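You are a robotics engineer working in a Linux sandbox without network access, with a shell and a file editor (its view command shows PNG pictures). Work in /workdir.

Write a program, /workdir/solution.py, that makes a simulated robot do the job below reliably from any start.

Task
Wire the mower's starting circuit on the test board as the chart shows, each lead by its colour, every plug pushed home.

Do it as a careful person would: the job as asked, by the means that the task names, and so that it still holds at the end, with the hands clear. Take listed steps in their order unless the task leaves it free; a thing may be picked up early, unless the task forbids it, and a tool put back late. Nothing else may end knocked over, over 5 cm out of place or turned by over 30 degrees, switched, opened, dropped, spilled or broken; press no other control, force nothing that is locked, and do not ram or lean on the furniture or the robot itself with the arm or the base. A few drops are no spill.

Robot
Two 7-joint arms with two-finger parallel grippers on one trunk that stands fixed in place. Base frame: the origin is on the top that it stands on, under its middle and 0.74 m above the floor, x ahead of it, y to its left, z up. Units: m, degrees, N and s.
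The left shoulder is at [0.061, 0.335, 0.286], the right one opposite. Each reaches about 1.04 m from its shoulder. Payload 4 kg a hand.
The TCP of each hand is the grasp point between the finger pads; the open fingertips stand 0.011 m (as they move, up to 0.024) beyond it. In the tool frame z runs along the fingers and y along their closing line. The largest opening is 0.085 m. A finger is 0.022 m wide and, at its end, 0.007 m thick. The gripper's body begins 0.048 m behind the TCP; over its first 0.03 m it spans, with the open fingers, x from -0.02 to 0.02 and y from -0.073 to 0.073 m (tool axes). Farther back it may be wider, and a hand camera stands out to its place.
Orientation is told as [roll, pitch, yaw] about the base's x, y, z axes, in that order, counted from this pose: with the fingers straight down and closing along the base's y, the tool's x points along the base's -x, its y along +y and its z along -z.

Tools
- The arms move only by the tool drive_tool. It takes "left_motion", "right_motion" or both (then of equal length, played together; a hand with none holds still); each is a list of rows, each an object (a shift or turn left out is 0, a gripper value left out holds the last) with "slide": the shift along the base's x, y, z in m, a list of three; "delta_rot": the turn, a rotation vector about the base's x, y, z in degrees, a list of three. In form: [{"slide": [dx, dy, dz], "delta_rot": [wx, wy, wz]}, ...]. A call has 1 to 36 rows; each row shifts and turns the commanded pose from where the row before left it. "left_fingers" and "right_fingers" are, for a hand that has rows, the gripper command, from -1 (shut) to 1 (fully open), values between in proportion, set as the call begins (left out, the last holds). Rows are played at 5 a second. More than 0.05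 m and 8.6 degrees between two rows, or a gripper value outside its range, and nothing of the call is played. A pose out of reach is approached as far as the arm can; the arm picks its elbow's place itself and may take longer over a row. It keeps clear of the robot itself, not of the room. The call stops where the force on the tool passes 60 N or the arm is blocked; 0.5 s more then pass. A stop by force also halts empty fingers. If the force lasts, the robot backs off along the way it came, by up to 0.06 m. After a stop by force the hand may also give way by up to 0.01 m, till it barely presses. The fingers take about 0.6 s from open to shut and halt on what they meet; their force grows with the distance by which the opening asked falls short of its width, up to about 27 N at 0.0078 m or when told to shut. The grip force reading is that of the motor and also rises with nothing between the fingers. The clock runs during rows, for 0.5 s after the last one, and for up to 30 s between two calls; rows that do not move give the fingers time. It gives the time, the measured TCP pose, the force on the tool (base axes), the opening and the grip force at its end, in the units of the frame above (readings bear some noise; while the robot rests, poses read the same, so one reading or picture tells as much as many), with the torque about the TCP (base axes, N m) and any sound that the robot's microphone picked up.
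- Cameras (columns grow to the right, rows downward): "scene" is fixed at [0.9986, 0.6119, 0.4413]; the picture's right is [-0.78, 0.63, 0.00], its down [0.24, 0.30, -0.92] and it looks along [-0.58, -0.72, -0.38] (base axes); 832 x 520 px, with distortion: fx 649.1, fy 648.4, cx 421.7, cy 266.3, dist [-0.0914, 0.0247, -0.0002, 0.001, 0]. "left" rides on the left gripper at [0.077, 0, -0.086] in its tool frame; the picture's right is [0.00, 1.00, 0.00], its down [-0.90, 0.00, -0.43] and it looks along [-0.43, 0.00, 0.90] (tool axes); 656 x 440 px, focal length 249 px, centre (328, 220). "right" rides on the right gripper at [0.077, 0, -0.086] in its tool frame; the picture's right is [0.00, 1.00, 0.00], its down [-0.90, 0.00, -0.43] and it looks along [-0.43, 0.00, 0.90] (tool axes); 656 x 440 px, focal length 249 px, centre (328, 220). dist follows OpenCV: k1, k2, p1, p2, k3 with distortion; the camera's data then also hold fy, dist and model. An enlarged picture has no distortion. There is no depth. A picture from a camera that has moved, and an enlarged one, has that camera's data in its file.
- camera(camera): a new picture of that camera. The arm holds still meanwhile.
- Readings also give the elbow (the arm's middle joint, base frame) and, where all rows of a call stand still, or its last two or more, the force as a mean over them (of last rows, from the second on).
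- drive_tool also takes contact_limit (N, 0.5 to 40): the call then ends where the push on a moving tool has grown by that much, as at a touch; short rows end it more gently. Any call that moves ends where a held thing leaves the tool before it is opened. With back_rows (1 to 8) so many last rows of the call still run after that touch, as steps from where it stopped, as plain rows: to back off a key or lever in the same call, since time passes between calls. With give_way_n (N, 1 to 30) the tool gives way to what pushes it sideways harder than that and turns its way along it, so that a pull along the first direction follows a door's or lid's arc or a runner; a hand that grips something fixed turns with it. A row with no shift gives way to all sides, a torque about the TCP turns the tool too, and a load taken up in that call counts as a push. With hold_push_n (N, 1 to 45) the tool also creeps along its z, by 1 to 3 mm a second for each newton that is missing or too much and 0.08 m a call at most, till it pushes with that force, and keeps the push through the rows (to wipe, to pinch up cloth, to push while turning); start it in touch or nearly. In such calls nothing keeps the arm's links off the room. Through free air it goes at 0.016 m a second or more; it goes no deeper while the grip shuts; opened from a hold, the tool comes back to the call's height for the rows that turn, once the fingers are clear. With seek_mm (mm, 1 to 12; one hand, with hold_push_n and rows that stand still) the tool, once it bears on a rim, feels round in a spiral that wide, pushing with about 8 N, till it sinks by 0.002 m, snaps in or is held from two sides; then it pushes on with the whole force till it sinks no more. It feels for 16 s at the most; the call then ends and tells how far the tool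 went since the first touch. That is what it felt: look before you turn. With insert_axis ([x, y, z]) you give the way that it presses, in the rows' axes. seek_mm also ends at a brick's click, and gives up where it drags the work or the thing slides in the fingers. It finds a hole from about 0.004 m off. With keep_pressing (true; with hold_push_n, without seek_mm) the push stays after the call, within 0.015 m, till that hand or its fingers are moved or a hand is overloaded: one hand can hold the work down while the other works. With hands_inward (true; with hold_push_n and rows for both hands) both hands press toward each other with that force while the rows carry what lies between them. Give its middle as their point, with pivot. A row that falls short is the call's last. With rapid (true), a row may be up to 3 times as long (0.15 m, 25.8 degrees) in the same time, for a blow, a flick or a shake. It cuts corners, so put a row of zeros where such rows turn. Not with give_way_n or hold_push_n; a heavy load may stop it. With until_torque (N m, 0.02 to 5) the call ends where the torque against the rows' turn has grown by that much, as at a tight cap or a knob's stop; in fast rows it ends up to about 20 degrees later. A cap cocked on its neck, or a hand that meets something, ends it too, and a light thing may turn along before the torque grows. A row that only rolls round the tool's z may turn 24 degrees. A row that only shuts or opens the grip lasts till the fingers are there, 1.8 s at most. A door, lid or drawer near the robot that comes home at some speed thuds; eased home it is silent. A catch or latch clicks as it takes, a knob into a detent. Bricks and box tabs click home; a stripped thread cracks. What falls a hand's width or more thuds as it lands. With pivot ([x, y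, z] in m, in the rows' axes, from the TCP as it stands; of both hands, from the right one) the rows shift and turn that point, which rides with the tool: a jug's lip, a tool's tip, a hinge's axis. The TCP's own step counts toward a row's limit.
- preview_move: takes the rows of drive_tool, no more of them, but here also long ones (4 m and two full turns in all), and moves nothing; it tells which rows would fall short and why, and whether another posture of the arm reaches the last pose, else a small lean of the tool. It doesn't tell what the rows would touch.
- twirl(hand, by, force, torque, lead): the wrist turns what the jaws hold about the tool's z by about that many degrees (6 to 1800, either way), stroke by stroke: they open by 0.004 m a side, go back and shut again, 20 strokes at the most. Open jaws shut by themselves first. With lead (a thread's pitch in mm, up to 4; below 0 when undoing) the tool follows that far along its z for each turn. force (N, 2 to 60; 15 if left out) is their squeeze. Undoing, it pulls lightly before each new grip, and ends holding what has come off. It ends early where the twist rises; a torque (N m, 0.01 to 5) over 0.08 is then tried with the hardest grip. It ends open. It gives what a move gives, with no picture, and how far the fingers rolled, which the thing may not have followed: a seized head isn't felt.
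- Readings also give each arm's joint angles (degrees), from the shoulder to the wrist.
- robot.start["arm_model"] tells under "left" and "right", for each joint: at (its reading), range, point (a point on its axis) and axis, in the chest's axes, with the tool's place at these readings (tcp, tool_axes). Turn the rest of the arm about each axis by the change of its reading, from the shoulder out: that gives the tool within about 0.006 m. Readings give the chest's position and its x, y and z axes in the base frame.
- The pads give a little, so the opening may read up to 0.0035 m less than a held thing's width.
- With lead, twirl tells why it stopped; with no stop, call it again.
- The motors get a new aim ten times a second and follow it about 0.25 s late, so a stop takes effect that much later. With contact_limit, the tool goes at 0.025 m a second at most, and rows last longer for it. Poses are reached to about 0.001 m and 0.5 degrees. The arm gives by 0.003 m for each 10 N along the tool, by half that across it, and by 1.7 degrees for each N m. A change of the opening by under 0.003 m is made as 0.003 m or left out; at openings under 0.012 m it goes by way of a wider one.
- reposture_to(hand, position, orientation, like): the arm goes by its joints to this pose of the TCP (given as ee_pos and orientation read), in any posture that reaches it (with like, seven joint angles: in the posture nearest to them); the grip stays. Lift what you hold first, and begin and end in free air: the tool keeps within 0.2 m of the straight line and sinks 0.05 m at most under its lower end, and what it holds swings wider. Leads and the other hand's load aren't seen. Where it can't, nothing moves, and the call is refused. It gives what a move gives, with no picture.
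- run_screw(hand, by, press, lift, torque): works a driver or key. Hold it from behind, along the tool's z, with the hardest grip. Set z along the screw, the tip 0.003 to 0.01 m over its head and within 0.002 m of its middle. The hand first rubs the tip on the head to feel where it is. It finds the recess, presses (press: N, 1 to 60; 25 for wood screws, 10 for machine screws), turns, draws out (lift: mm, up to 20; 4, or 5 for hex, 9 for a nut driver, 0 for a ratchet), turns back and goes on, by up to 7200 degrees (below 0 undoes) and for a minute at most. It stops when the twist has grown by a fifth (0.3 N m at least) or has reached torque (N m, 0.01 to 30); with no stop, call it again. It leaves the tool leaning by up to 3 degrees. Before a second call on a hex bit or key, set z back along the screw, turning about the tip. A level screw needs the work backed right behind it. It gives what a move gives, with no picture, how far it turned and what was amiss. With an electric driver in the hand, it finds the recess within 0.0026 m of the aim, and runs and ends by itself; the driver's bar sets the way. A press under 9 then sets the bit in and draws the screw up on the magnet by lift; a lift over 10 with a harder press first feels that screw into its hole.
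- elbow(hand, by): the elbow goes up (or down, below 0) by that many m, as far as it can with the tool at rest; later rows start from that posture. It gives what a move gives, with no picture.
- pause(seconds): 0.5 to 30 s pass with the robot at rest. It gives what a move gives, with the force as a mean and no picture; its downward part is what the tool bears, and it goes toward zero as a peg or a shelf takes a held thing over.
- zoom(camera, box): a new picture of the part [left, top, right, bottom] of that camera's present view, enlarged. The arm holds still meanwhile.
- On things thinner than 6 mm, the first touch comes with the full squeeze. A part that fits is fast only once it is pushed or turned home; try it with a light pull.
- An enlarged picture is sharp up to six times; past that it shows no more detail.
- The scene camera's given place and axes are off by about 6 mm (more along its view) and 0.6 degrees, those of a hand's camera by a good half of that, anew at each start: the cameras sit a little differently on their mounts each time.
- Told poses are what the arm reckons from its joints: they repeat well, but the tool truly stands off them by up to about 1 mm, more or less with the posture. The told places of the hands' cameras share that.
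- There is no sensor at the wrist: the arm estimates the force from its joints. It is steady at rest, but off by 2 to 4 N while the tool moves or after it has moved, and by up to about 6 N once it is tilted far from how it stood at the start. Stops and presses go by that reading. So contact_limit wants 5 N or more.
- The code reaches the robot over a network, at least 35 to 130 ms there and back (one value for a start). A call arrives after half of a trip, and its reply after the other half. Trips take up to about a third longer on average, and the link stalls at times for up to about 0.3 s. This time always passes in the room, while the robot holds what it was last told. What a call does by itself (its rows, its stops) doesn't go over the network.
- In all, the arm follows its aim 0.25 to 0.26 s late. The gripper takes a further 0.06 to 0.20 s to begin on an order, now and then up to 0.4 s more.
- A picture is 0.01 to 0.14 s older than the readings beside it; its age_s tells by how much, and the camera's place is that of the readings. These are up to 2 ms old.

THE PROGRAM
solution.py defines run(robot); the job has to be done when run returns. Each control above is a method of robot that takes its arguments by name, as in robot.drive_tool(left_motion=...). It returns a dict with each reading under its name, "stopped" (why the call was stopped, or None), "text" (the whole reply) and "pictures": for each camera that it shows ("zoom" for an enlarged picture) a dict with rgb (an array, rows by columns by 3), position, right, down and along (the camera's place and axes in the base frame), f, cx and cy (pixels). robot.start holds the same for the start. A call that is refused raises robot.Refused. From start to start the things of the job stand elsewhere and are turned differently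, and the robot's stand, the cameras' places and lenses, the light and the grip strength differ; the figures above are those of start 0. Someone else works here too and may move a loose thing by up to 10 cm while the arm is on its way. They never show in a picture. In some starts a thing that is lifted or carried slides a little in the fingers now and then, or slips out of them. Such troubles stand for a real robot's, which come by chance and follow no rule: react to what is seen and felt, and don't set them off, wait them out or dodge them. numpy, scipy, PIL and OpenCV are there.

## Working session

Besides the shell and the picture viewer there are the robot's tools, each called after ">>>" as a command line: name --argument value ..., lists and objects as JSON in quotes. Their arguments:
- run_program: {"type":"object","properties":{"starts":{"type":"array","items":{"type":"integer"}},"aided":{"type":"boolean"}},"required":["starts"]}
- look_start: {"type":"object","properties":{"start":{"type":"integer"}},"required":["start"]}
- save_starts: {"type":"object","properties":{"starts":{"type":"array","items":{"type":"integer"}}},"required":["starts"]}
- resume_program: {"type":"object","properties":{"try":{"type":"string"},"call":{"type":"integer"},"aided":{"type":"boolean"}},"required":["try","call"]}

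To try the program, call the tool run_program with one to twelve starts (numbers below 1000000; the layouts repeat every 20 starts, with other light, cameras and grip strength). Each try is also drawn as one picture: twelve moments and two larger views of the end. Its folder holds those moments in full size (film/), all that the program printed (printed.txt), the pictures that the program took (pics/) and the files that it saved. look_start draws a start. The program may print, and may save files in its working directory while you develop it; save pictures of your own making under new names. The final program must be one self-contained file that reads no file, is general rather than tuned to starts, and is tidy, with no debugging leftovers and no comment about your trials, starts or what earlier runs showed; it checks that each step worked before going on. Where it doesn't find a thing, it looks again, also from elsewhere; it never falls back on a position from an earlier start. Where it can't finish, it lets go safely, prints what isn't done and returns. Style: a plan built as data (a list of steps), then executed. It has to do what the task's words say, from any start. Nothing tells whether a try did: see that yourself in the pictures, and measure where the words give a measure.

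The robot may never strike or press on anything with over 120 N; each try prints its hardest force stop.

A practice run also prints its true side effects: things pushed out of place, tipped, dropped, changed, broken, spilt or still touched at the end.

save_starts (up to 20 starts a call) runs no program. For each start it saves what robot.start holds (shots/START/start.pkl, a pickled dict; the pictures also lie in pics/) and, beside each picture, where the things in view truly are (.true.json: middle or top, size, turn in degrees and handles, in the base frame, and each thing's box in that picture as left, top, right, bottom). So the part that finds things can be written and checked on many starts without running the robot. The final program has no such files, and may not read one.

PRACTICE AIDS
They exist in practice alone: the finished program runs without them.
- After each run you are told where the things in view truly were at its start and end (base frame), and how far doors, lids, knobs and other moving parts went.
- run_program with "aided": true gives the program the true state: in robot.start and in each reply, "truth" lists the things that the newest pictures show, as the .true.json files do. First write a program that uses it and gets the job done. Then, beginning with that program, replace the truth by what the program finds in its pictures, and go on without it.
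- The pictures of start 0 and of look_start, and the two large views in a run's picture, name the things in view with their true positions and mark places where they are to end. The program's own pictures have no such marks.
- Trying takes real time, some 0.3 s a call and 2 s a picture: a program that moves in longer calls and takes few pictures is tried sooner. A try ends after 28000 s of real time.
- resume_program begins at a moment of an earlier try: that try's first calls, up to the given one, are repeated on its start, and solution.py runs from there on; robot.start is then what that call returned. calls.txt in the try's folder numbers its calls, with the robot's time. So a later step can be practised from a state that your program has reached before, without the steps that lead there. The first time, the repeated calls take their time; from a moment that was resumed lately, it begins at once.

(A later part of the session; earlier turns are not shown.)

```bash
cd /workdir && cat src/f_job.py src/g_run.py
```

```text
# ---------------------------------------------------------------------------------------------
# The job
# ---------------------------------------------------------------------------------------------

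AREAS = [  # where plugs are sought, as corners in the board's frame: left, right, middle, far left, far right
    ((-0.2, 0.17), (0.25, 0.52)), ((-0.2, -0.52), (0.25, -0.17)), ((-0.2, -0.2), (0.25, 0.2)),
    ((-0.2, 0.5), (0.25, 0.74)), ((-0.2, -0.74), (0.25, -0.5))]
SURE = 0.62  # the least score of a plug in an enlarged picture


def distinct(plugs, least):
    """Of the plugs with at least this score, the best one at each place, the surest first."""
    kept = []
    for plug in sorted(plugs, key=lambda plug: -plug.score):
        if plug.score > least and all(np.linalg.norm(plug.middle - better.middle) > 0.01 for better in kept):
            kept.append(plug)
    return kept


class Job:
    """The steps of the job and what they have found out."""

    def __init__(self, robot):
        self.rig = Rig(robot)
        self.room = self.rig.room
        self.stations = []  # what the hands' cameras saw of the labels
        self.wiring = {}  # colour: its two sockets
        self.table = None
        self.sightings = {colour: [] for colour in COLOURS}  # where each lead's loose plugs were last seen
        self.failures = dict.fromkeys(COLOURS, 0)
        self.proud = set()  # the sockets whose plugs may not be home
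        self.blocked = set()  # the sockets where something has kept a plug from going home

    def raise_hands(self):
        for hand in HANDS:
            self.rig.shift(hand, UP * max(0.0, 0.34 - self.rig.pose(hand)[0][2]), step=0.03, opening=OPEN)

    def find_board(self):
        """Guesses from the scene camera where the board is and makes sure of it from above."""
        rig = self.rig
        for attempt in range(2):
            scene = View(rig.call("camera", camera="scene")["pictures"]["scene"])
            for _, guess in guess_board(scene):
                place = placed(guess, grid([-0.13, 0.13], [-0.25, 0.25], [0.05]))
                try:
                    hand = rig.look_at(place, 0.42)
                except Trouble:
                    continue
                board, score = match_board(rig.picture(hand, place, 0.08), guess)
                note("board", guess, board, score)
                if score > 0.5:
                    self.room.board = board
                    return
            for hand in HANDS:
                rig.park(hand)
        raise Trouble("the board wasn't found")

    def study_chart(self):
        """Finds the chart behind the board and reads which sockets each lead joins."""
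        rig, room, seen, rotations = self.rig, self.room, {}, []
        near = np.r_[placed(room.board, [-0.2, 0, 0])[:2], room.board[2]]
        for attempt in range(7):
            places = grid([-0.3, 0, 0.3], [0, 0.15, 0.3])
            if seen:
                unread = [place for name, place in CHART_TERMINALS.items() if name not in seen]
                places = np.r_[places * [0.6, 1], np.resize(unread or places, (27, 2)) + np.tile(span(0.02, 0.02), 9)[:, None]]
            facing = spin(2, near[2]) @ spin(1, 45 * DEG) @ UP
            hand = rig.look_at(placed(near, on_chart(*places.T)), 0.5, toward=facing, unlike=rotations[-2:] if attempt > 1 else [])
            rotations.append(rig.pose(hand)[1])
            chart, score = find_chart(rig.picture(hand), near, (0.12, 0.25), 20 * DEG, 0.005)
            note("chart", near, chart, score)
            if score < 0.35 and not seen:
                continue
            near = chart if score > 0.35 else near
            view = rig.picture(hand, placed(near, on_chart(*grid([-0.21, 0.21], [0, 0.3]).T)), 0.02)
            near = find_chart(view, near, (0.018, 0.03), 4 * DEG, 0.002)[0]
            seen.update(read_chart(view, near))
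            room.chart = near if seen else None
            wiring = {colour: [name for name in seen if seen[name] == colour] for colour in COLOURS}
            note(room.chart, len(seen))
            if all(len(sockets) == 2 for sockets in wiring.values()):
                self.wiring = wiring
                return
        raise Trouble("the chart couldn't be read")

    def calibrate_camera(self, hand):
        """Measures the sockets' labels from several sides, which gives the board's pose and the camera's mount."""
        rig, room, rotations = self.rig, self.room, []
        halves = [[name for name in SOCKETS if SOCKETS[name][1] * side > 0] for side in (1, -1)]
        own = placed(room.board, [SOCKETS[name] for name in halves[HANDS.index(hand)]])
        for side in np.radians([0, 90, 180, 270, 45, 225, 315]):
            rig.look_at(own, 0.23, [hand], unit(heading(side) + 1.7 * UP), rotations[-2:])
            rotations.append(rig.pose(hand)[1])
            pictures = []
            for names in halves:
                labels = placed(room.board, label_edges(names)[0])
                if rig.lens_shows(hand, labels).mean() > 0.6:
                    view = rig.picture(hand, labels, 0.02)
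                    board, score = match_near(view, room.board, names)
                    note("labels", hand, score, board - room.board)
                    if score > 0.5:
                        pictures.append((view, measure_labels(view, board)))
            if pictures:
                self.stations.append((hand, pictures))
            if sum(name == hand for name, _ in self.stations) >= 4:
                board, mounts, _ = calibrate(room.board, rig.mounts, self.stations)
                self.stations = [(name, [(view, measure_labels(view, board, 0.001)) for view, _ in pictures])
                                 for name, pictures in self.stations]
                room.board, rig.mounts, miss = calibrate(board, mounts, self.stations)
                note("calibrated", room.board, rig.mounts, miss)
                if miss < 0.5:
                    return
        raise Trouble(f"the {hand} camera couldn't be calibrated")

    # ---- finding a lead ----

    def search(self, low, high, colours, toward=UP):
        """Looks at the table between two corners in the board's frame and gives the plugs there, by colour."""
        rig, room, spotted = self.rig, self.room, {colour: [] for colour in colours}
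        place = placed(room.board, grid(*np.linspace(low, high, 4).T, [0.0]))
        hand = rig.look_at(place[room.tall_things(place, "left") > 0], 0.38, toward=toward)
        view = rig.picture(hand)
        steep = np.linalg.norm((self.table.points - view.eye)[..., :2], axis=-1) < 1.3 * view.eye[2]
        self.table.update(view, room.in_sight(view, hand, self.table.points) & steep)
        counts = np.ceil(np.subtract(high, low) / 0.25)
        size = np.subtract(high, low) / counts
        for corner in low + size * grid(*map(np.arange, counts)):
            points = raster(room.board, corner - 0.04, corner + size + 0.04, 0.001)
            view = rig.picture(hand, points[::20, ::20].reshape(-1, 3), 0.015)
            allowed = np.zeros(points.shape[:2], bool)
            inner = points[35:-35, 35:-35]
            allowed[35:-35, 35:-35] = room.in_sight(view, hand, inner) & (inner[..., 2] < 0.02)
            for colour in colours:
                spotted[colour] += spot_plugs(view, colour, points, allowed, 4)
        return {colour: distinct([self.confirm(hand, colour, plug) for plug in distinct(plugs, 0.52)[:4]], SURE)
                for colour, plugs in spotted.items()}

    def confirm(self, hand, colour, plug):
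        """The plug that was spotted, as an enlarged picture shows it."""
        view = self.rig.picture(hand, plug.middle, 0.05)
        spotted = spot_near(view, colour, self.room.board, plug.middle, 0.008, 1)[0]
        fitted = fit_plug([view], colour, spotted, spin(2, bearing(spotted.axis)), (0.002, 0.001, 0.0005, 0.08, 0.04))
        dev_found(self, colour, plug, spotted, fitted)
        return fitted._replace(score=spotted.score if fitted.score > 0.2 else 0.0)

    def survey_table(self):
        """Maps the table on both sides of the board and notes where the leads lie."""
        self.table = Table(self.room.board)
        for low, high in AREAS[:2]:
            for colour, plugs in self.search(low, high, COLOURS).items():
                self.sightings[colour] = distinct(self.sightings[colour] + plugs, SURE)[:2]

    def locate(self, colour, attempt):
        """The lead's loose plugs, as far as they are found: sought where they were last seen and then all round."""
        anchors, areas, plugs = [self.room.socket(name) for name in self.seated(colour)], list(AREAS), []
        centres = anchors + [plug.middle for plug in self.sightings[colour]]
        if centres:
            centre = relative(self.room.board, np.array(centres))[:, :2].mean(0)
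            areas = [area for area in areas if box_distance(centre, *area) < (0.25 if anchors else 1)]
            areas.sort(key=lambda area: box_distance(centre, *area))
        if self.sightings[colour]:
            seen = relative(self.room.board, np.array(centres[len(anchors):]))[:, :2].mean(0)
            areas.insert(0, (seen - 0.12, seen + 0.12))
        for low, high in areas:
            toward = unit(UP + 0.5 * min(attempt, 1) * heading(self.room.board[2] + 2.2 * (attempt - 1)))
            try:
                plugs = distinct(plugs + self.search(low, high, [colour], toward)[colour], SURE)
            except Trouble:
                continue
            ends = anchors or [plug.middle for plug in plugs[:1]]
            plugs = [plug for plug in plugs if np.linalg.norm(plug.middle - ends[0]) < self.length(colour)]
            plugs = plugs[:2 - len(anchors)]
            if len(plugs + anchors) == 2:
                break
        if not plugs:
            raise Stuck("no loose plug of it was found")
        self.sightings[colour] = plugs
        return plugs

    # ---- wiring ----

    def seated(self, colour):
        return [name for name in self.wiring[colour] if name in self.room.plugged]

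    def length(self, colour):
        return np.linalg.norm(np.subtract(*[SOCKETS[name] for name in self.wiring[colour]])) + LEAD_SPARE

    def planner(self, colour, partner):
        return Planner(self.rig, self.table, colour, self.length(colour), partner, min(0.6 * self.failures[colour], 2.5))

    def partner_of(self, colour, socket):
        """The state of the lead's plug in its other socket, if it is there."""
        return next((upright(self.room.socket(name)) for name in self.seated(colour) if name != socket), None)

    @contextmanager
    def grasp(self, move, colour):
        """A hand's work on a plug, which ends with the plug set down and the hand clear, come what may."""
        if move.hand is None:
            raise Stuck("no way was found to handle its plug")
        note("move", move.hand, round(move.cost, 1), dev_state(move.states[GRIPPED]), dev_state(move.states[-1]))
        grasp = Grasp(self.rig, move, colour)
        try:
            yield grasp
        finally:
            grasp.let_go()

    def wire(self, colour):
        """Puts both plugs of this lead home in their sockets. Where a plug stays out of reach, it lays the lead out anew."""
        stuck = 0
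        for _ in range(12):
            dev_checkpoint(self)
            try:
                if self.proud & set(self.wiring[colour]):
                    self.mend(colour, (self.proud & set(self.wiring[colour])).pop())
                elif len(self.seated(colour)) == 2:
                    return
                elif stuck >= 3:
                    stuck = 0
                    self.lay_out(colour)
                else:
                    stuck = 0 if self.advance(colour, self.locate(colour, self.failures[colour])) else stuck + 1
            except Trouble as trouble:
                note("TROUBLE", trouble)
                self.failures[colour] += 1
                stuck += 1.5 * isinstance(trouble, Stuck)
                dev_failure(self)
        raise Trouble("it took too many attempts")

    def tasks(self, colour, plugs):
        """What could be done next: a plug's state, its socket, its planner and the cost of what that leaves to do."""
        free = [name for name in self.wiring[colour] if name not in self.room.plugged]
        if len(free) == 1:
            return [(state_of(plugs[0]), free[0], self.planner(colour, self.partner_of(colour, free[0])), 0.0)]
        tasks = []
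        for plug, mate in zip(plugs, plugs[::-1]):
            for socket, last in (free, free[::-1]):
                later = self.planner(colour, upright(self.room.socket(socket)))
                rest = later.trailing(state_of(mate))
                dragged = np.linalg.norm(rest[:3] - mate.middle)
                gap = box_distance(relative(self.room.board, rest[:3]), *BOARD_BOXES[0][:2])
                cost = min(later.ease(rest, last), 5) + 15 * dragged + 12 * crowding(max(gap - 0.02, 0), 0.05)
                planner = self.planner(colour, None if mate is plug else state_of(mate))
                tasks.append((state_of(plug), socket, planner, cost + planner.chance(1)[0]))
        return sorted(tasks, key=lambda task: task[3])

    def advance(self, colour, plugs):
        """Puts one more plug of the lead into its socket, or lays it where that can be done. Tells which."""
        least, move, socket = np.inf, NO_MOVE, None
        tasks = self.tasks(colour, plugs)
        for direct, toll, floor in ((True, 0.0, 1.0), (False, 1.0, 4.5)):
            for state, name, planner, later in tasks:
                if later + floor < least:
                    option = planner.to_socket(state, name) if direct else planner.to_spot(state, name)
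                    note("   option", name, direct, round(later, 1), round(option.cost, 1), option.hand)
                    if option.cost + later + toll < least:
                        least, move, socket = option.cost + later + toll, option, name if direct else None
        with self.grasp(move, colour) as grasp:
            grasp.take()
            grasp.carry()
            if socket is None:
                self.lay_down(grasp)
            else:
                self.seat(grasp, socket, *grasp.insert(socket, socket in self.blocked))
        dev_seated(self, grasp, socket)
        return socket is not None

    def lay_down(self, grasp):
        end = grasp.move.states[-1]
        grasp.lower(end)
        self.sightings[grasp.colour] = [Plug(1, end[:3] - back * heading(end[3]), heading(end[3])) for back in (0, 0.1)]

    def seat(self, grasp, socket, hole, snapped):
        """Pushes home the plug that the hand is at, and notes how it then stands."""
        self.room.plugged.add(socket)
        self.proud.add(socket)
        outcome = "home" if snapped else grasp.push_home(hole)
        if outcome != "home":
            raise Trouble(f"its plug in {socket} is {outcome}")
        self.proud.remove(socket)

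    def mend(self, colour, socket):
        """Pushes again, from a better side, a plug that may not be home. If that doesn't do, it draws the plug out."""
        self.room.plugged.discard(socket)
        move, outcome = self.planner(colour, self.partner_of(colour, socket)).to_standing(socket), "proud"
        try:
            with self.grasp(move, colour) as grasp:
                grasp.reach()
                outcome = grasp.push_home(self.room.socket(socket))
            if outcome == "proud":
                self.blocked.add(socket)
                self.draw_out(colour, socket)
                outcome = "gone"
        finally:
            if outcome != "gone":
                self.room.plugged.add(socket)
            if outcome != "proud":
                self.proud.discard(socket)

    def draw_out(self, colour, socket):
        """Pulls the plug out of this socket and lays it on the table, with the whole lead if that is loose."""
        state, planner = upright(self.room.socket(socket)), self.planner(colour, self.partner_of(colour, socket))
        self.room.plugged.discard(socket)
        move = planner.to_spot(state, socket) if planner.anchored else planner.lay_out(state, self.wiring[colour])
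        try:
            with self.grasp(move, colour) as grasp:
                grasp.take()
                grasp.carry()
                self.lay_down(grasp)
        except Trouble:
            self.room.plugged.add(socket)
            self.proud.add(socket)
            raise

    def lay_out(self, colour):
        """Lifts the whole lead by a plug that can be reached and lays it out on bare table."""
        for socket in self.seated(colour):
            return self.draw_out(colour, socket)
        plugs, planner = self.locate(colour, self.failures[colour]), self.planner(colour, None)
        with self.grasp(best_move(planner.lay_out(state_of(plug), self.wiring[colour]) for plug in plugs), colour) as grasp:
            grasp.take()
            grasp.carry()
            self.lay_down(grasp)

    def inspect(self):
        """Looks at every plug from the front, and doubts those that no picture shows home."""
        rig, room = self.rig, self.room
        doubted = {name: colour for colour in COLOURS for name in self.wiring[colour]}
        for side in np.radians([0, 40, -40]):
            homes = {name: Plug(0, room.socket(name) + UP * PLUG_FACE, -UP) for name in doubted}
            toward = unit(heading(room.board[2] + side) + 0.7 * UP)
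            hand = rig.look_at(np.array([home.middle for home in homes.values()]), 0.33, toward=toward)
            for name, home in homes.items():
                view = rig.picture(hand, plug_ends(home), 0.02)
                plug = fit_plug([view], doubted[name], home, np.eye(3)[:, [2, 0, 1]], (0.003, 0.0007, 0.0007, 0.02, 0.02))
                dev_inspect(self, view, name, doubted[name], home, plug)

    def park(self):
        for hand in HANDS:
            self.rig.park(hand)


PLAN = [
    ("raise the hands", Job.raise_hands),
    ("find the board", Job.find_board),
    ("read the chart", Job.study_chart),
    ("calibrate the left camera", Job.calibrate_camera, "left"),
    ("calibrate the right camera", Job.calibrate_camera, "right"),
    ("survey the table", Job.survey_table),
    *[(f"wire the {colour} lead", Job.wire, colour) for colour in COLOURS],
    ("inspect the plugs", Job.inspect),
    ("park the hands", Job.park),
]


def run(robot):
    job = Job(robot)
    for what, step, *arguments in PLAN:
        step(job, *arguments)
```

```bash
cd /workdir && cat src/z_dev.py w/sum.sh w/dev.py
```

```text
# ======== development hooks ========
import pickle, os, time as _time, traceback
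np.set_printoptions(precision=4, suppress=True, linewidth=250, legacy="1.25")
DEV_LIMIT = 3
DEV = {"calls": 0, "log": [], "time": 0.0, "tag": "", "truth": {}, "found": []}


def _fmt(x):
    if isinstance(x, (float, np.floating)):
        return f"{x:.4g}"
    return str(x)


def note(*a):
    with open("notes.txt", "a") as f:
        f.write(f"[{DEV['calls']} t{DEV['time']:.0f}] " + " ".join(_fmt(x) for x in a) + "\n")


_call = Rig.call


def _logged(self, name, **arguments):
    DEV["calls"] += 1
    try:
        reply = _call(self, name, **arguments)
    except Trouble as e:
        note("REFUSED", name, str(e)[:300])
        raise
    DEV["time"] = reply.get("time", DEV["time"])
    hand = arguments.get("hand") or arguments.get("camera") or ("left" if "left_motion" in arguments else "right")
    if reply.get("pictures"):
        DEV["truth"] = reply.get("truth") or []
        import inspect
        tag = "/".join(f.function for f in inspect.stack()[1:4] if f.function not in ("picture", "<listcomp>"))
        pic = list(reply["pictures"].values())[0]
        entry = dict(call=DEV["calls"], tag=tag, hand=hand, picture=pic, truth=reply.get("truth"), board=self.room.board,
                     mount=self.mounts.get(hand), pose=self.pose(hand) if hand != "scene" else None,
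                     opening=self.opening(hand) if hand != "scene" else None, extra=DEV["tag"])
        if hand != "scene":
            p, R = self.pose(hand); lens = self.lenses[hand]
            pic = {**pic, "position": p + R @ lens["position"], **{n: R @ lens[n] for n in ("right", "down", "along")}}
        entry["picture"] = {**pic, "rgb": cv2.imencode(".png", np.asarray(pic["rgb"]))[1]}
        with open("log.pkl", "ab") as f:
            pickle.dump(entry, f)
    else:
        with open("moves.txt", "a") as f:
            like = np.round(np.array(arguments["like"]) - reply[hand + "_joint angles"]) if "like" in arguments else ""
            extra = {k: v for k, v in reply.items() if not k.startswith(("left_", "right_", "chest")) and k not in ("text", "pictures", "truth", "time", "stopped")}
            f.write(f"{DEV['calls']} t{DEV['time']} {name[:5]} {hand} {reply.get(hand+'_ee_pos')} {reply.get(hand+'_orientation')} F{reply.get(hand+'_ft_force')} op {reply.get(hand+'_opening')} {reply.get(hand+'_finger_force')} q{reply.get(hand+'_joint angles')} {like} {reply['stopped'] or ''} {extra or ''}\n")
    return reply


Rig.call = _logged


def checkpoint(job, name):
    robot, job.rig.robot = job.rig.robot, None
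    stations, job.stations = job.stations, []
    with open(f"state_{DEV['calls']}.pkl", "wb") as f:
        pickle.dump((name, _plain(job)), f)
    job.rig.robot, job.stations = robot, stations


def _plain(job):
    rig = dict(job.rig.__dict__)
    rig["told"] = {k: v for k, v in rig["told"].items() if k != "pictures"}
    rig["arms"] = {h: a.__dict__ for h, a in rig["arms"].items()}
    rig["room"] = rig["room"].__dict__
    d = {**{k: v for k, v in job.__dict__.items() if k not in ("rig", "room")}, "rig": rig}
    d["table"] = job.table and {**job.table.__dict__, "points": None}
    d["sightings"] = {c: [tuple(p) for p in v] for c, v in job.sightings.items()}
    return d


def revive(path, robot=None):
    name, d = pickle.load(open(path, "rb"))
    def make(cls, fields):
        o = cls.__new__(cls); o.__dict__.update(fields); return o
    rig = make(Rig, d["rig"])
    rig.arms = {h: make(Arm, a) for h, a in rig.arms.items()}
    rig.room, rig.robot = make(Room, rig.room), robot
    rig.__dict__.setdefault("sounds", "")
    if d.get("table"):
        table = Table(d["table"]["board"]); table.__dict__.update({k: v for k, v in d["table"].items() if v is not None}); d["table"] = table
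    d["sightings"] = {c: [Plug(*p) for p in v] for c, v in (d.get("sightings") or {}).items()} if isinstance(d.get("sightings"), dict) else {}
    return name, make(Job, {**d, "rig": rig, "room": rig.room})


def run(robot):
    first = 0
    if "arm_model" in robot.start:
        job = Job(robot)
    else:
        path = open("/workdir/resume.txt").read().strip()
        first, job = revive(path, robot)
        DEV["base"] = sum(job.failures.values())
        DEV["calls"] = int(path.split("_")[-1][:-4])
    for i, (what, step, *arguments) in enumerate(PLAN):
        if i < first:
            continue
        DEV["step"] = i
        checkpoint(job, i)
        t = _time.time()
        note("==", what)
        try:
            step(job, *arguments)
        except Trouble as e:
            print("TROUBLE in", what, e); note("TROUBLE", e)
        except DevAbort:
            print("aborted in", what)
            break
        except Exception:
            print(traceback.format_exc()[-900:]); note(traceback.format_exc())
            break
        note("took", round(_time.time() - t), "s real")
    checkpoint(job, len(PLAN))
    print("plugged", len(job.room.plugged), "proud", job.proud, "failures", list(job.failures.values()))


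class DevAbort(BaseException):
    pass


def dev_failure(job):
    if sum(job.failures.values()) > DEV.get("base", 0) + DEV_LIMIT:
        raise DevAbort()


def dev_checkpoint(job):
    checkpoint(job, DEV["step"])


def true_plugs(truth, colour):
    out = []
    for t in truth or []:
        if t["name"] == colour + " plug":
            tilt = t.get("tilt", 0) * DEG
            out.append((np.array(t["centre"]), heading(np.array((t["yaw"] - 90) * DEG)) * np.sin(tilt) + UP * np.cos(tilt), t))
    return out


def dev_compare(grasp, what, plug):
    T = true_plugs(DEV["truth"], grasp.colour)
    centre = plug.middle + 0.004 * plug.axis
    extra = ""
    if T:
        c, u, t = min(T, key=lambda t: np.linalg.norm(t[0] - centre))
        y = grasp.rig.pose(grasp.hand)[1][:, 1]
        frame = np.c_[plug.axis, y, np.cross(plug.axis, y)]
        extra = f"err(along,y,w) {np.round((centre - c) @ frame * 1000, 1)} tilt {np.degrees(np.arccos(abs(plug.axis[2]))):.1f} true tilt {t.get('tilt')} yaw {t['yaw']} z {c[2]}"
    note("  ", what, round(float(plug.score), 2), extra)


def dev_found(job, colour, plug, spotted, fitted):
    T = true_plugs(DEV["truth"], colour)
    err = min([np.linalg.norm(t[0] - fitted.middle - 0.004 * fitted.axis) for t in T], default=1)
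    note("   found", colour, "TRUE" if err < 0.01 else "FALSE", round(float(plug.score), 2), round(float(spotted.score), 2), round(float(fitted.score), 2),
         np.round(relative(job.room.board, fitted.middle), 3).tolist(), round(float(bearing(fitted.axis)) / DEG), round(1000 * err, 1))


def dev_height(job, name, colour):
    home = job.room.socket(name) + UP * 0.011
    T = [t[0] - home for t in true_plugs(DEV["truth"], colour)]
    return np.round(1000 * min(T, key=np.linalg.norm)) if T else None


def dev_seated(job, grasp, socket):
    if socket and DEV["truth"]:
        job.rig.picture(grasp.hand)
        note("SEATED", socket, dev_height(job, socket, grasp.colour))


def dev_inspect(job, view, name, colour, home, plug):
    note("inspect", name, round(float(plug.score), 2), np.round(1000 * (plug.middle - home.middle), 1), "socket", round(float(find_socket(view, job.room.socket(name))[1]), 2),
         "true", dev_height(job, name, colour))


def dev_state(s):
    return np.r_[np.round(s[:3], 3), np.round(s[3:7] / DEG), s[7]].tolist()
#!/bin/bash
# compact story of a run
grep -E "== wire|\] move|TROUBLE|SEATED|peck|in\?|pressed|pinch|REFUSED" $1/notes.txt | sed -E 's/^\[([0-9]+) t[0-9]+\] +/\1 /' | python3 -c "
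import sys,re
for l in sys.stdin:
    c,r=l.strip().split(' ',1)
    if r.startswith('=='): print('\n'+r,end='')
    elif r.startswith('move'):
        a,b=[eval(x) for x in re.findall(r'\[[^]]*\]',r)]; print(f'\n {c} {r.split()[1][0]} {r.split()[2]} ({a[5]:.0f},{a[6]:.0f},{a[7]*1000:.0f})'+(f' lay {b[:2]} {b[3]:.0f}' if b[4]<60 else f' dir {b[3]:.0f}'),end='')
    elif r.startswith('peck'): print(' p%.1f'%float(r.split()[-1]),end='')
    elif r.startswith('in?'): s=r.split(); print(f' in({s[1][0]},{float(s[2]):.1f},{float(s[-1]):.0f})',end='')
    elif r.startswith('pressed'): s=r.split(); print(f' P{s[1]}{s[2][0]}',end='')
    elif r.startswith('pinch'): print(f' n{float(r.split()[1])*1000:.1f}',end='')
    else: print(f' | {c} '+r.replace('TROUBLE','!').replace('SEATED ','').replace('.','')[:70],end='')
print()"
import sys,glob,pickle,time,os; sys.path.insert(0,'/workdir/w')
exec(''.join(open(f).read() for f in sorted(glob.glob('/workdir/src/*.py'))))
def note(*a): print(*[_fmt(x) for x in a])
from show import sheet
def load(d,tag=None):
    out=[]
    with open(d+'/log.pkl','rb') as f:
        while True:
            try: e=pickle.load(f)
            except EOFError: break
            if tag and tag not in e['tag']: continue
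            e['picture']['rgb']=cv2.imdecode(e['picture']['rgb'],1); out.append(e)
    return out
def viewof(e,mount=None):
    v=View(e['picture'],(e['mount'] if e['mount'] is not None else np.zeros(6)) if mount is None else mount)
    if e['pose'] is not None:
        b=hand_balls(e['opening']); b[:,:3]=carried(*e['pose'],b[:,:3]); v.cover_with(b)
    return v
def lab(e,im=None):
    im=e['picture']['rgb'].copy() if im is None else im
    cv2.putText(im,f"{e['call']} {e['hand'][0]} {e['tag'][:34]}",(5,20),0,.7,(0,255,0),2); return im
def draw(im,v,m,u,col=(0,255,0),r=20):
    for p in PlugImage(v,'red',Plug(0,m,u)).edges(m[None],u[None])[0][0]: cv2.circle(im,(int((p[0]-.5)*16),int((p[1]-.5)*16)),r,col,-1,cv2.LINE_AA,4)
if __name__=='__main__':
    # dev.py run cols scale [tag | call numbers]
    L=load(sys.argv[1]); a=sys.argv[4:]
    if a and a[0].isdigit(): L=[e for e in L if str(e['call']) in a]
    elif a: L=[e for e in L if any(x in e['tag'] for x in a)]
    sheet([lab(e) for e in L],int(sys.argv[2]),'/workdir/w/a.png',float(sys.argv[3]))
```

```bash
cd /workdir && for s in 304 305 306 310; do echo "#### $s"; w/sum.sh runs/019_start$s; done
```

```text
#### 304

== wire the yellow lead
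 78 r 1.6 (30,180,0) dir -30 p5.1 in(T,5.3,0) P22s | 112 solenoid COIL [-0 -0  0]
 118 l 1 (23,180,0) dir 45 p0.0 p6.3 in(T,7.2,1) P22s | 154 switch START [-0 -0  0]
== wire the red lead
 163 r 1.7 (23,180,0) dir 75 p3.7 in(T,3.1,0) P22s | 196 battery + [-0 -0  0]
 201 l 1.6 (48,0,0) dir 0 p-0.0 p0.2 p0.9 p0.6 p0.4 p4.9 in(T,4.8,2) P22s | 260 solenoid IN [-0 -0  0]
== wire the blue lead
 267 r 1.5 (23,180,0) dir -45 p1.6 p-0.9 p-2.2 p5.5 in(T,5.4,0) P22s | 315 motor + [-0 -0  0]
 319 l 2.1 (-40,180,0) lay [0.573, 0.141] 75
 347 l 2.1 (-40,180,0) lay [0.593, 0.101] 64
 373 l 0.8 (15,180,0) dir 45 p0.2 p2.9 p-1.2 p2.7 p-0.2 p-1.8 p-1.5 p-1.5 p-1.5 p-1.5 p-1.9 p2.1 p-2.0 p-1.8 | 470 ! the hole of solenoid OUT wasn't found
 475 l 1.7 (15,180,0) dir 60 | 495 ! the fingers shut to 00000 m, which isn't a plug alone
 495 l 3.6 (48,0,0) lay [0.272, 0.281] 165
 557 r 1.7 (41,0,0) dir 120 p7.3 in(T,7.1,2) P22s | 588 solenoid OUT [-0 -0  0]
 603 l 2 (-40,180,0) lay [0.373, 0.241] 85 | 611 ! its plug isn't where it was seen | 632 ! no loose plug of it was found
#### 305

== wire the yellow lead
 86 l 2.5 (23,180,0) dir 45 p4.0 in(T,3.6,0) P10- in(T,7.6,1) n7.1 P32s | 127 solenoid COIL [0 1 0]
 132 r 4.1 (-40,180,0) lay [0.392, -0.359] 35
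 166 r 2.2 (15,180,0) dir 30 p7.3 in(T,7.4,0) P22s | 195 switch START [0 0 0]
== wire the red lead
 203 r 1.3 (30,180,0) dir 15 p7.8 in(T,7.8,0) P22s | 232 battery + [0 0 0]
 237 r 2.9 (15,180,0) dir -30 p3.0 in(T,3.6,0) P22s | 267 solenoid IN [0 1 0]
== wire the blue lead
 273 l 3 (15,180,0) dir 30 p0.1 p3.3 in(T,2.7,0) p-1.5 p6.0 in(T,6.0,0) P22s | 328 solenoid OUT [0 1 0]
 333 l 3.5 (15,180,7) dir 60 p5.0 in(T,7.6,6) P10- in(T,7.7,6) n0.0 | 366 ! its plug in motor + is gone
 366 r 0.1 (60,180,0) dir 270 n0.0 | 399 ! no loose plug of it was found | 421 ! no loose plug of it was found
 421 l 2.8 (15,180,0) lay [0.192, -0.1] 30
 464 l 2.5 (23,180,0) dir 15 p6.3 in(T,5.7,1) P10- in(T,8.2,0) n7.1 P32s | 505 solenoid OUT [0 1 0]
 512 l 4.6 (-20,180,0) lay [0.232, -0.179] 81
 543 l 3.2 (0,180,0) lay [0.292, -0.199] 34
 577 l 3.9 (23,180,5) dir 60 | 602 ! the left arm didn't get there (stopped (left hand): the held thing l
#### 306

== wire the yellow lead
 81 r 2.8 (15,180,0) dir -30 p7.5 in(T,7.0,1) P22s | 111 solenoid COIL [-0 -0  0]
 116 l 3 (23,180,0) dir 75 p4.8 in(T,4.9,0) P22s | 151 switch START [ 0 -0  0]
== wire the red lead
 161 r 0.9 (23,180,0) dir 30 p7.3 in(T,7.4,0) P22s | 191 battery + [-1 -0  0]
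 195 r 1.2 (30,180,0) dir 0 p5.6 in(T,5.8,0) P22s | 226 solenoid IN [-0 -0  0]
== wire the blue lead
 232 l 2.4 (15,180,0) dir 30 p0.8 p0.3 p-1.5 p2.8 p3.6 in(T,3.6,0) P10- in(T,6.8,1) n7.6 P32s | 294 solenoid OUT [-0 -0  0]
 299 l 3.6 (15,180,7) dir 60 p3.3 in(T,3.8,2) P10- in(T,8.5,1) n7.6 P32s | 344 motor + [0 0 0]
== wire the black lead
 353 r 1.1 (30,180,0) dir 30 p5.8 in(T,6.0,1) P22s | 384 battery - [ 0 -0  0]
 389 r 0.6 (23,180,0) dir 0 p6.6 in(T,7.0,0) P22s | 418 motor - [0 0 1]
#### 310

== wire the yellow lead
 76 r 2.5 (15,180,0) dir -15 p5.0 in(T,5.3,1) P22s | 111 solenoid COIL [0 1 0]
 116 r 3.2 (-25,0,0) lay [0.393, -0.539] -21
 144 r 1.4 (15,180,0) dir 15 p6.5 in(T,6.4,1) P22s | 176 switch START [ 0 -0  0]
== wire the red lead
 183 r 1.2 (30,180,0) dir 15 p7.8 in(T,8.3,0) P22s | 215 battery + [-0  0  0]
 220 r 2.8 (15,180,0) dir -30 p3.3 in(T,2.6,0) p4.0 in(T,2.5,1) p8.2 in(T,8.0,0) P10- in(T,8.2,0) n7.7 P32s | 274 solenoid IN [0 1 0]
== wire the blue lead
 280 l 3.2 (41,0,0) dir 15 p5.1 in(T,5.1,0) P22s | 315 solenoid OUT [1 1 0]
 320 l 3.5 (15,180,7) dir 60 p1.3 p0.4 p-1.5 p3.3 in(T,3.3,1) P10- in(T,6.8,0) n7.9 P32s | 378 motor + [0 0 0]
== wire the black lead
 386 r 1.5 (0,180,0) lay [0.373, -0.539] 74
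 434 r 1 (23,180,0) dir 15 p8.4 in(T,8.9,0) P22- in(T,14.6,1) n6.5 P32s | 474 battery - [-0  1  3]
 487 r 0.8 (23,180,0) dir 0 p6.7 in(T,7.0,1) P22s | 518 motor - [0 0 0]
```

```bash
cd /workdir && grep -nE "^\[(3[789][0-9]|4[0-7][0-9]) " runs/019_start304/notes.txt | cut -c1-200 | head -90; awk '$1>=395 && $1<=420' runs/019_start304/moves.txt | cut -c1-260
```

```text
207:[373 t643]    found blue TRUE 0.68 0.73 0.68 [0.154, 0.176, 0.006] 47 1.2
208:[373 t643]    option solenoid OUT True 0 0.8 left
209:[373 t643] move left 0.8 [0.567, 0.078, 0.006, 47.0, 1.0, 15.0, 180.0, 0.0] [0.356, 0.046, 0.094, 45.0, 90.0, 15.0, 180.0, 0.0]
210:[379 t651] close [0.69] 0.45 [-0.2445 -0.0199 -0.1369]
211:[379 t651]    lying 0.45 err(along,y,w) [-0.5  1.3 -0.2] tilt 88.7 true tilt 90 yaw 136.0 z 0.006
212:[381 t657]    gap mm 0.5046
213:[384 t661]    prior 0.45 err(along,y,w) [-3.2  1.1 -0.7] tilt 88.7 true tilt 90 yaw 135.0 z 0.046
214:[384 t661]    held 1.15 err(along,y,w) [-2.2  1.4  1. ] tilt 88.6 true tilt 90 yaw 135.0 z 0.046
215:[393 t672]    prior 1.15 err(along,y,w) [-3.7  0.9  1.4] tilt 0.0 true tilt 2 yaw 68.0 z 0.106
216:[393 t672]    held 1.02 err(along,y,w) [-2.1  0.8  0.4] tilt 1.0 true tilt 2 yaw 68.0 z 0.106
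217:[394 t672] socket 0.73 [-0.8021  0.0939  0.2788]
218:[395 t674]    settle mm [-0.2392 -0.4316 -0.0623]
219:[396 t676] peck [0. 0. 0.] depth 0.231
220:[398 t677]    prior 1.02 err(along,y,w) [-1.3  1.5  0.8] tilt 0.2 true tilt 1 yaw 68.0 z 0.101
221:[398 t677]    held 1.04 err(along,y,w) [-1.4  1.4  0.8] tilt 0.2 true tilt 1 yaw 68.0 z 0.101
222:[399 t678]    settle mm [ 0.1193  0.1507 -0.0833]
223:[400 t681] peck [0. 0. 0.] depth 2.886
224:[402 t682]    prior 1.04 err(along,y,w) [-1.4  0.9  0.1] tilt 0.2 true tilt 1 yaw 68.0 z 0.101
225:[402 t682]    held 1.09 err(along,y,w) [-1.5  1.   0.2] tilt 0.3 true tilt 1 yaw 68.0 z 0.101
226:[405 t685]    settle mm [0.6407 0.1829 0.0707]
227:[406 t687] peck [-1.1333 -1.1294  0.    ] depth -1.232
228:[408 t688]    prior 1.09 err(along,y,w) [-2.3  0.9  0.7] tilt 0.2 true tilt 1 yaw 68.0 z 0.101
229:[408 t688]    held 1.09 err(along,y,w) [-2.5  0.9  0.9] tilt 0.2 true tilt 1 yaw 68.0 z 0.101
230:[410 t691]    settle mm [0.3205 0.1003 0.2251]
231:[411 t694] peck [1.1333 1.1294 0.    ] depth 2.731
232:[413 t695]    prior 1.09 err(along,y,w) [-2.3  0.6  1.1] tilt 0.1 true tilt 1 yaw 68.0 z 0.1
233:[413 t695]    held 1.15 err(along,y,w) [-2.4  0.7  1.1] tilt 0.2 true tilt 1 yaw 68.0 z 0.1
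234:[414 t696]    settle mm [-0.3876 -0.1709 -0.6259]
235:[415 t699] peck [-1.0588  1.0625 -0.    ] depth -0.2419
236:[417 t700]    prior 1.15 err(along,y,w) [-2.   0.5  1. ] tilt 0.3 true tilt 1 yaw 68.0 z 0.101
237:[417 t700]    held 1.08 err(along,y,w) [-2.   0.4  1.1] tilt 0.4 true tilt 1 yaw 68.0 z 0.101
238:[418 t701]    settle mm [ 0.408   0.0776 -0.5203]
239:[419 t703] peck [ 1.0588 -1.0625  0.    ] depth -1.806
240:[421 t704]    prior 1.08 err(along,y,w) [-1.9  0.6  0.9] tilt 0.3 true tilt 1 yaw 67.0 z 0.102
241:[421 t704]    held 1.08 err(along,y,w) [-1.5  0.8  0.6] tilt 0.3 true tilt 1 yaw 67.0 z 0.102
242:[424 t707]    settle mm [0.5906 0.6225 0.1615]
243:[425 t709] peck [-2.2667 -2.2588  0.    ] depth -1.486
244:[427 t710]    prior 1.08 err(along,y,w) [-1.8  1.3  0.5] tilt 0.0 true tilt 1 yaw 68.0 z 0.102
245:[427 t710]    held 1.07 err(along,y,w) [-2.1  1.1  0.7] tilt 0.0 true tilt 1 yaw 68.0 z 0.102
246:[428 t712]    settle mm [ 0.0852  0.039  -0.4992]
247:[429 t714] peck [2.2667 2.2588 0.    ] depth -1.509
248:[431 t715]    prior 1.07 err(along,y,w) [-2.6  1.2  0.7] tilt 0.4 true tilt 1 yaw 67.0 z 0.101
249:[431 t715]    held 1.08 err(along,y,w) [-2.4  1.2  0.5] tilt 0.4 true tilt 1 yaw 67.0 z 0.101
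250:[432 t717]    settle mm [-0.1302  0.1097 -0.122 ]
251:[433 t719] peck [-2.475  -0.0664 -0.    ] depth -1.491
252:[435 t720]    prior 1.08 err(along,y,w) [-1.5  1.   0.9] tilt 0.3 true tilt 1 yaw 67.0 z 0.102
253:[435 t720]    held 1.07 err(along,y,w) [-1.7  1.1  0.9] tilt 0.6 true tilt 1 yaw 67.0 z 0.102
254:[436 t722]    settle mm [-0.4133  0.1268  0.221 ]
255:[437 t724] peck [2.475  0.0664 0.    ] depth -1.501
256:[439 t725]    prior 1.07 err(along,y,w) [-1.8  1.2  1. ] tilt 0.3 true tilt 1 yaw 67.0 z 0.102
257:[439 t725]    held 1.11 err(along,y,w) [-1.7  1.3  1. ] tilt 0.4 true tilt 1 yaw 67.0 z 0.102
258:[442 t728]    settle mm [-0.5736  0.1176  0.7546]
259:[443 t730] peck [-0.075  -2.4747  0.    ] depth -1.855
260:[445 t731]    prior 1.11 err(along,y,w) [-1.5  1.1  0.4] tilt 0.1 true tilt 1 yaw 67.0 z 0.102
261:[445 t731]    held 1.05 err(along,y,w) [-1.8  1.   0.8] tilt 0.2 true tilt 1 yaw 67.0 z 0.102
262:[446 t733]    settle mm [-0.4648  0.0941  0.6483]
263:[447 t736] peck [ 0.075   2.4747 -0.    ] depth 2.085
264:[449 t737]    prior 1.05 err(along,y,w) [-2.2  0.5  1.1] tilt 0.2 true tilt 1 yaw 67.0 z 0.1
265:[449 t737]    held 1.07 err(along,y,w) [-2.   0.4  0.8] tilt 0.2 true tilt 1 yaw 67.0 z 0.1
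266:[450 t739]    settle mm [-0.4068  0.1237 -0.2966]
267:[451 t741] peck [-3.4    -3.3882  0.    ] depth -2.019
268:[453 t742]    prior 1.07 err(along,y,w) [-2.   0.9  0.3] tilt 0.5 true tilt 1 yaw 67.0 z 0.102
269:[453 t742]    held 1.04 err(along,y,w) [-1.8  0.9  0.2] tilt 0.3 true tilt 1 yaw 67.0 z 0.102
270:[454 t744]    settle mm [ 0.4317  0.0674 -0.56  ]
271:[455 t746] peck [3.4    3.3882 0.    ] depth -1.779
272:[457 t747]    prior 1.04 err(along,y,w) [-1.6  1.1  1.3] tilt 0.2 true tilt 1 yaw 67.0 z 0.102
273:[457 t747]    held 1.08 err(along,y,w) [-1.1  1.1  0.8] tilt 0.1 true tilt 1 yaw 67.0 z 0.102
274:[470 t768] TROUBLE the hole of solenoid OUT wasn't found
275:[475 t776]    found blue TRUE 0.68 0.69 0.68 [0.139, 0.168, 0.006] 29 3.2
276:[475 t776]    option solenoid OUT True 0 1.7 left
277:[475 t776] move left 1.7 [0.552, 0.069, 0.006, 22.0, 1.0, 15.0, 180.0, 0.0] [0.356, 0.046, 0.094, 60.0, 90.0, 15.0, 180.0, 0.0]
395 t673.5 drive left [0.3702, 0.0604, 0.1135] [0.4, 75.8, 45.2] F[-2.2, 0.3, -1.1] op 0.0119 40.6 q[6.4, 64.5, 0.2, 87.8, -49.2, 94.0, 158.7]   {"left joints allow a turn about the tool's z of": [110.0, -340.0]}
396 t675.7 drive left [0.3706, 0.0609, 0.1104] [0.6, 75.8, 45.4] F[-0.4, 0.6, -2.0] op 0.0119 40.3 q[6.2, 64.8, 0.1, 87.6, -49.0, 93.8, 158.8]  stopped in row 8 (left hand): the force on the tool changed by as much as was asked; the commanded pose now lies on 
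397 t676.7 drive left [0.3706, 0.0602, 0.1157] [0.4, 75.8, 45.2] F[-0.9, 0.8, -2.6] op 0.0119 41.7 q[6.2, 64.2, 0.0, 87.8, -49.1, 94.0, 158.4]   {"left joints allow a turn about the tool's z of": [110.0, -340.0]}
399 t678.3 drive left [0.3705, 0.0609, 0.1134] [0.4, 75.8, 45.2] F[-1.4, 0.2, -2.8] op 0.0119 41.2 q[6.1, 64.4, 0.0, 87.8, -49.0, 93.9, 158.6]   {"left joints allow a turn about the tool's z of": [110.0, -340.0]}
400 t681.1 drive left [0.3705, 0.0619, 0.1075] [-0.2, 76.2, 44.9] F[-2.2, 0.4, 0.1] op 0.0119 40.9 q[5.7, 65.3, -0.3, 87.6, -49.0, 93.6, 159.2]  stopped in row 11 (left hand): the force on the tool changed by as much as was asked; the commanded pose now lies o
401 t682.1 drive left [0.3704, 0.0605, 0.1155] [-0.4, 76.1, 44.8] F[-2.1, 0.4, -3.0] op 0.0119 40.6 q[5.7, 64.3, -0.5, 88.1, -49.1, 93.7, 158.6]   {"left joints allow a turn about the tool's z of": [110.0, -340.0]}
403 t683.7 drive left [0.3686, 0.06, 0.1132] [-0.4, 76.2, 44.8] F[-1.3, 1.0, -3.4] op 0.0119 40.7 q[5.8, 64.6, -0.6, 88.3, -49.1, 93.4, 158.9]   {"left joints allow a turn about the tool's z of": [110.0, -340.0]}
404 t684.5 drive left [0.3697, 0.0597, 0.1134] [0.6, 75.5, 45.7] F[-1.1, 1.6, -3.5] op 0.0119 40.7 q[6.0, 64.1, -0.4, 88.3, -49.0, 93.1, 158.4]   {"left joints allow a turn about the tool's z of": [110.0, -340.0]}
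405 t685.3 drive left [0.3698, 0.0598, 0.1135] [0.5, 75.5, 45.6] F[-1.0, 1.7, -3.4] op 0.0119 40.6 q[6.0, 64.1, -0.4, 88.3, -49.0, 93.1, 158.4]   {"left joints allow a turn about the tool's z of": [110.0, -340.0]}
406 t687.3 drive left [0.3695, 0.0597, 0.1117] [0.5, 75.7, 45.6] F[-0.9, 1.4, -1.7] op 0.0119 40.8 q[5.9, 64.5, -0.6, 88.2, -48.9, 93.0, 158.5]  stopped in row 7 (left hand): the force on the tool changed by as much as was asked; the commanded pose now lies on
407 t688.3 drive left [0.3698, 0.0597, 0.1165] [0.4, 75.6, 45.6] F[0.4, -0.7, -1.9] op 0.0119 41.0 q[5.8, 63.9, -0.7, 88.3, -48.9, 93.2, 158.2]   {"left joints allow a turn about the tool's z of": [110.0, -340.0]}
409 t689.9 drive left [0.3704, 0.0616, 0.1135] [-1.3, 75.9, 43.8] F[-1.7, 1.9, -0.9] op 0.0119 40.7 q[5.4, 64.4, -0.8, 88.1, -48.8, 93.3, 158.8]   {"left joints allow a turn about the tool's z of": [110.0, -340.0]}
410 t690.7 drive left [0.3716, 0.0618, 0.1134] [0.6, 75.6, 45.7] F[-2.0, 1.7, -2.4] op 0.0119 41.0 q[5.6, 64.3, -0.6, 87.8, -48.7, 93.4, 158.2]   {"left joints allow a turn about the tool's z of": [110.0, -340.0]}
411 t693.6 drive left [0.3707, 0.0616, 0.1073] [1.0, 76.2, 46.0] F[-3.6, 2.7, -0.8] op 0.0119 40.5 q[5.4, 65.5, -1.0, 87.3, -48.5, 93.4, 158.4]  stopped in row 12 (left hand): the force on the tool changed by as much as was asked; the commanded pose now lies o
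412 t694.6 drive left [0.3721, 0.0617, 0.1152] [0.4, 75.7, 45.9] F[-2.9, 1.4, -1.6] op 0.0119 40.0 q[5.2, 64.2, -1.0, 88.1, -48.7, 93.2, 158.0]   {"left joints allow a turn about the tool's z of": [110.0, -340.0]}
414 t696.1 drive left [0.3687, 0.0614, 0.1125] [0.5, 75.8, 45.9] F[-1.7, 2.4, -0.4] op 0.0119 40.5 q[5.3, 64.4, -1.1, 88.6, -48.7, 92.7, 158.5]   {"left joints allow a turn about the tool's z of": [110.0, -350.0]}
415 t698.6 drive left [0.3698, 0.0617, 0.1102] [-0.6, 76.0, 44.9] F[-0.1, 1.2, -1.3] op 0.0119 41.1 q[5.0, 64.7, -1.4, 88.4, -48.6, 92.6, 158.8]  stopped in row 9 (left hand): the force on the tool changed by as much as was asked; the commanded pose now lies o
416 t699.6 drive left [0.3683, 0.0613, 0.1158] [1.2, 75.7, 46.2] F[-3.0, -0.6, -1.5] op 0.0119 40.9 q[5.3, 64.0, -1.4, 88.4, -48.3, 92.9, 157.9]   {"left joints allow a turn about the tool's z of": [110.0, -350.0]}
418 t701.1 drive left [0.3716, 0.0595, 0.1125] [-0.5, 76.0, 44.5] F[-1.3, 0.5, -1.9] op 0.0119 40.9 q[5.2, 64.8, -1.6, 87.5, -48.4, 93.0, 158.0]   {"left joints allow a turn about the tool's z of": [110.0, -340.0]}
419 t703.0 drive left [0.3718, 0.0598, 0.1117] [-0.7, 76.3, 44.3] F[-1.9, 0.4, -0.7] op 0.0119 41.2 q[5.1, 65.1, -1.8, 87.3, -48.4, 93.2, 158.1]  stopped in row 7 (left hand): the force on the tool changed by as much as was asked; the commanded pose now lies o
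420 t704.0 drive left [0.372, 0.0595, 0.1165] [-0.8, 76.2, 44.2] F[-2.1, 1.3, -3.2] op 0.0119 40.7 q[5.0, 64.5, -1.9, 87.5, -48.3, 93.3, 157.7]   {"left joints allow a turn about the tool's z of": [110.0, -340.0]}
```

```bash
cd /workdir && grep -E "^\[(45[0-9]|46[0-9]|47[0-4]) " runs/019_start310/notes.txt | cut -c1-200 | head -60; awk '$1>=452 && $1<=474' runs/019_start310/moves.txt | sed -E 's/q\[[^]]*\]//; s/\{"right joints allow[^]]*\]//' | cut -c1-260
```

```text
[455 t813]    prior 1.06 err(along,y,w) [ 0.3  0.3 -0.5] tilt 0.1 true tilt 1 yaw 60.0 z 0.135
[455 t813]    held 0.97 err(along,y,w) [ 0.9  0.3 -0.8] tilt 0.6 true tilt 1 yaw 60.0 z 0.135
[456 t813] socket 0.7 [-0.5871  0.3482  0.2324]
[457 t815]    settle mm [-0.1682 -0.095   0.3543]
[458 t819] peck [0. 0. 0.] depth 8.409
[459 t819]    prior 0.97 err(along,y,w) [ 1.2  0.  -0.9] tilt 0.3 true tilt 0 yaw 60.0 z 0.116
[459 t819]    held 0.96 err(along,y,w) [ 1.6 -0.1 -1.3] tilt 0.3 true tilt 0 yaw 60.0 z 0.116
[459 t819]    in? True 8.877 [-0.9828 -0.2872] 0.2679
[459 t819]       load [0. 0. 0.] [0. 0. 0.] 0.0115
[460 t822]       load [ 1.   1.6 11.8] [ 0.4 -0.1 -3.5] 0.0115
[461 t824]       load [-0.2  0.9 17. ] [ 0.3  0.3 -7.8] 0.0115
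[462 t826]    pressed 22 - [-1.2 -0.4  2.7]
[463 t826]    prior 0.96 err(along,y,w) [ 5.   0.  -1.3] tilt 0.4 true tilt 0 yaw 60.0 z 0.112
[463 t826]    held 0.97 err(along,y,w) [ 3.3 -0.1 -2.7] tilt 1.2 true tilt 0 yaw 60.0 z 0.112
[463 t826]    in? True 14.63 [-1.7808 -0.5948] 1.21
[466 t832]    settle mm [-0.2441 -0.1804 -0.326 ]
[467 t834]    pinch 0.0065
[467 t834]       load [0. 0. 0.] [0. 0. 0.] 0.0065
[468 t836]       load [ 1.3  0.9 18.9] [-0.4 -0.4 -0.9] 0.0065
[469 t838]       load [-1.5  1.4 26.4] [-0.6  0.  -3.9] 0.0072
[470 t840]       load [-1.1  1.2 26.5] [-1.2  0.  -6.9] 0.0077
[471 t843]    pressed 32 snap [-1.5  1.9  4.2]
[474 t849] SEATED battery - [-0.  1.  3.]
452 t810.7 repos right [0.1862, -0.6577, 0.1788] [-0.2, 54.4, 21.1] F[-1.0, 0.1, -0.4] op 0.0115 23.5  [-2. -0. -4. -0.  1.  1. -1.]  
453 t812.1 repos right [0.1821, -0.6639, 0.1641] [-0.3, 67.1, 14.7] F[-0.9, -0.6, -0.4] op 0.0115 24.0  [-2. -0. -3. -0.  1.  1. -1.]  
454 t812.9 drive right [0.1831, -0.6632, 0.1497] [-0.2, 67.2, 14.7] F[0.0, -1.0, 1.1] op 0.0115 23.6    }
457 t814.8 drive right [0.1827, -0.6633, 0.142] [0.7, 67.7, 15.5] F[-2.4, -0.7, 0.0] op 0.0115 23.7    }
458 t818.6 drive right [0.1823, -0.6635, 0.1302] [0.7, 67.9, 15.5] F[-2.4, 1.2, 4.1] op 0.0115 24.4    }
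460 t821.6 drive right [0.1827, -0.6636, 0.1267] [0.4, 68.6, 15.2] F[-1.4, 2.8, 15.9] op 0.0115 23.5    }
461 t823.7 drive right [0.1826, -0.6632, 0.1224] [0.0, 68.9, 14.9] F[-2.6, 2.1, 21.1] op 0.0115 23.6    }
462 t825.9 drive right [0.1823, -0.6634, 0.1227] [0.4, 68.2, 15.2] F[-3.6, 0.8, 6.8] op 0.0115 24.3    }
464 t828.6 drive right [0.1823, -0.6634, 0.1229] [0.3, 68.3, 15.2] F[-2.4, 1.5, 1.1] op 0.0216 0.1    }
465 t831.0 drive right [0.1756, -0.6648, 0.1496] [0.7, 67.8, 15.6] F[-0.5, 0.2, 0.3] op 0.0216 0.1    }
466 t831.9 drive right [0.1745, -0.6656, 0.1508] [0.7, 67.8, 15.6] F[-0.6, 0.4, 0.7] op 0.0216 0.0    }
467 t833.5 drive right [0.1749, -0.666, 0.151] [0.7, 67.8, 15.5] F[-0.7, 0.9, 1.9] op 0.0065 23.6    }
468 t835.9 drive right [0.1745, -0.6664, 0.1501] [0.0, 68.8, 14.8] F[0.6, 1.8, 20.8] op 0.0065 22.7    }
469 t838.1 drive right [0.1743, -0.666, 0.1471] [-0.5, 69.3, 14.1] F[-2.2, 2.3, 28.3] op 0.0072 23.7    }
470 t839.7 drive right [0.1737, -0.666, 0.1441] [-0.4, 69.2, 14.2] F[-1.8, 2.1, 28.4] op 0.0077 23.4    , 'heard': 'snap'}
471 t842.6 drive right [0.1735, -0.6661, 0.1449] [0.8, 68.2, 15.5] F[-2.2, 2.8, 6.1] op 0.0077 24.0    }
472 t844.8 drive right [0.1736, -0.666, 0.1453] [0.7, 68.3, 15.4] F[-1.6, 0.3, 1.6] op 0.0221 0.1    }
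473 t849.0 drive right [0.2375, -0.6492, 0.2299] [0.5, 68.1, 15.3] F[-1.7, -0.1, 0.1] op 0.0221 0.0    }
```

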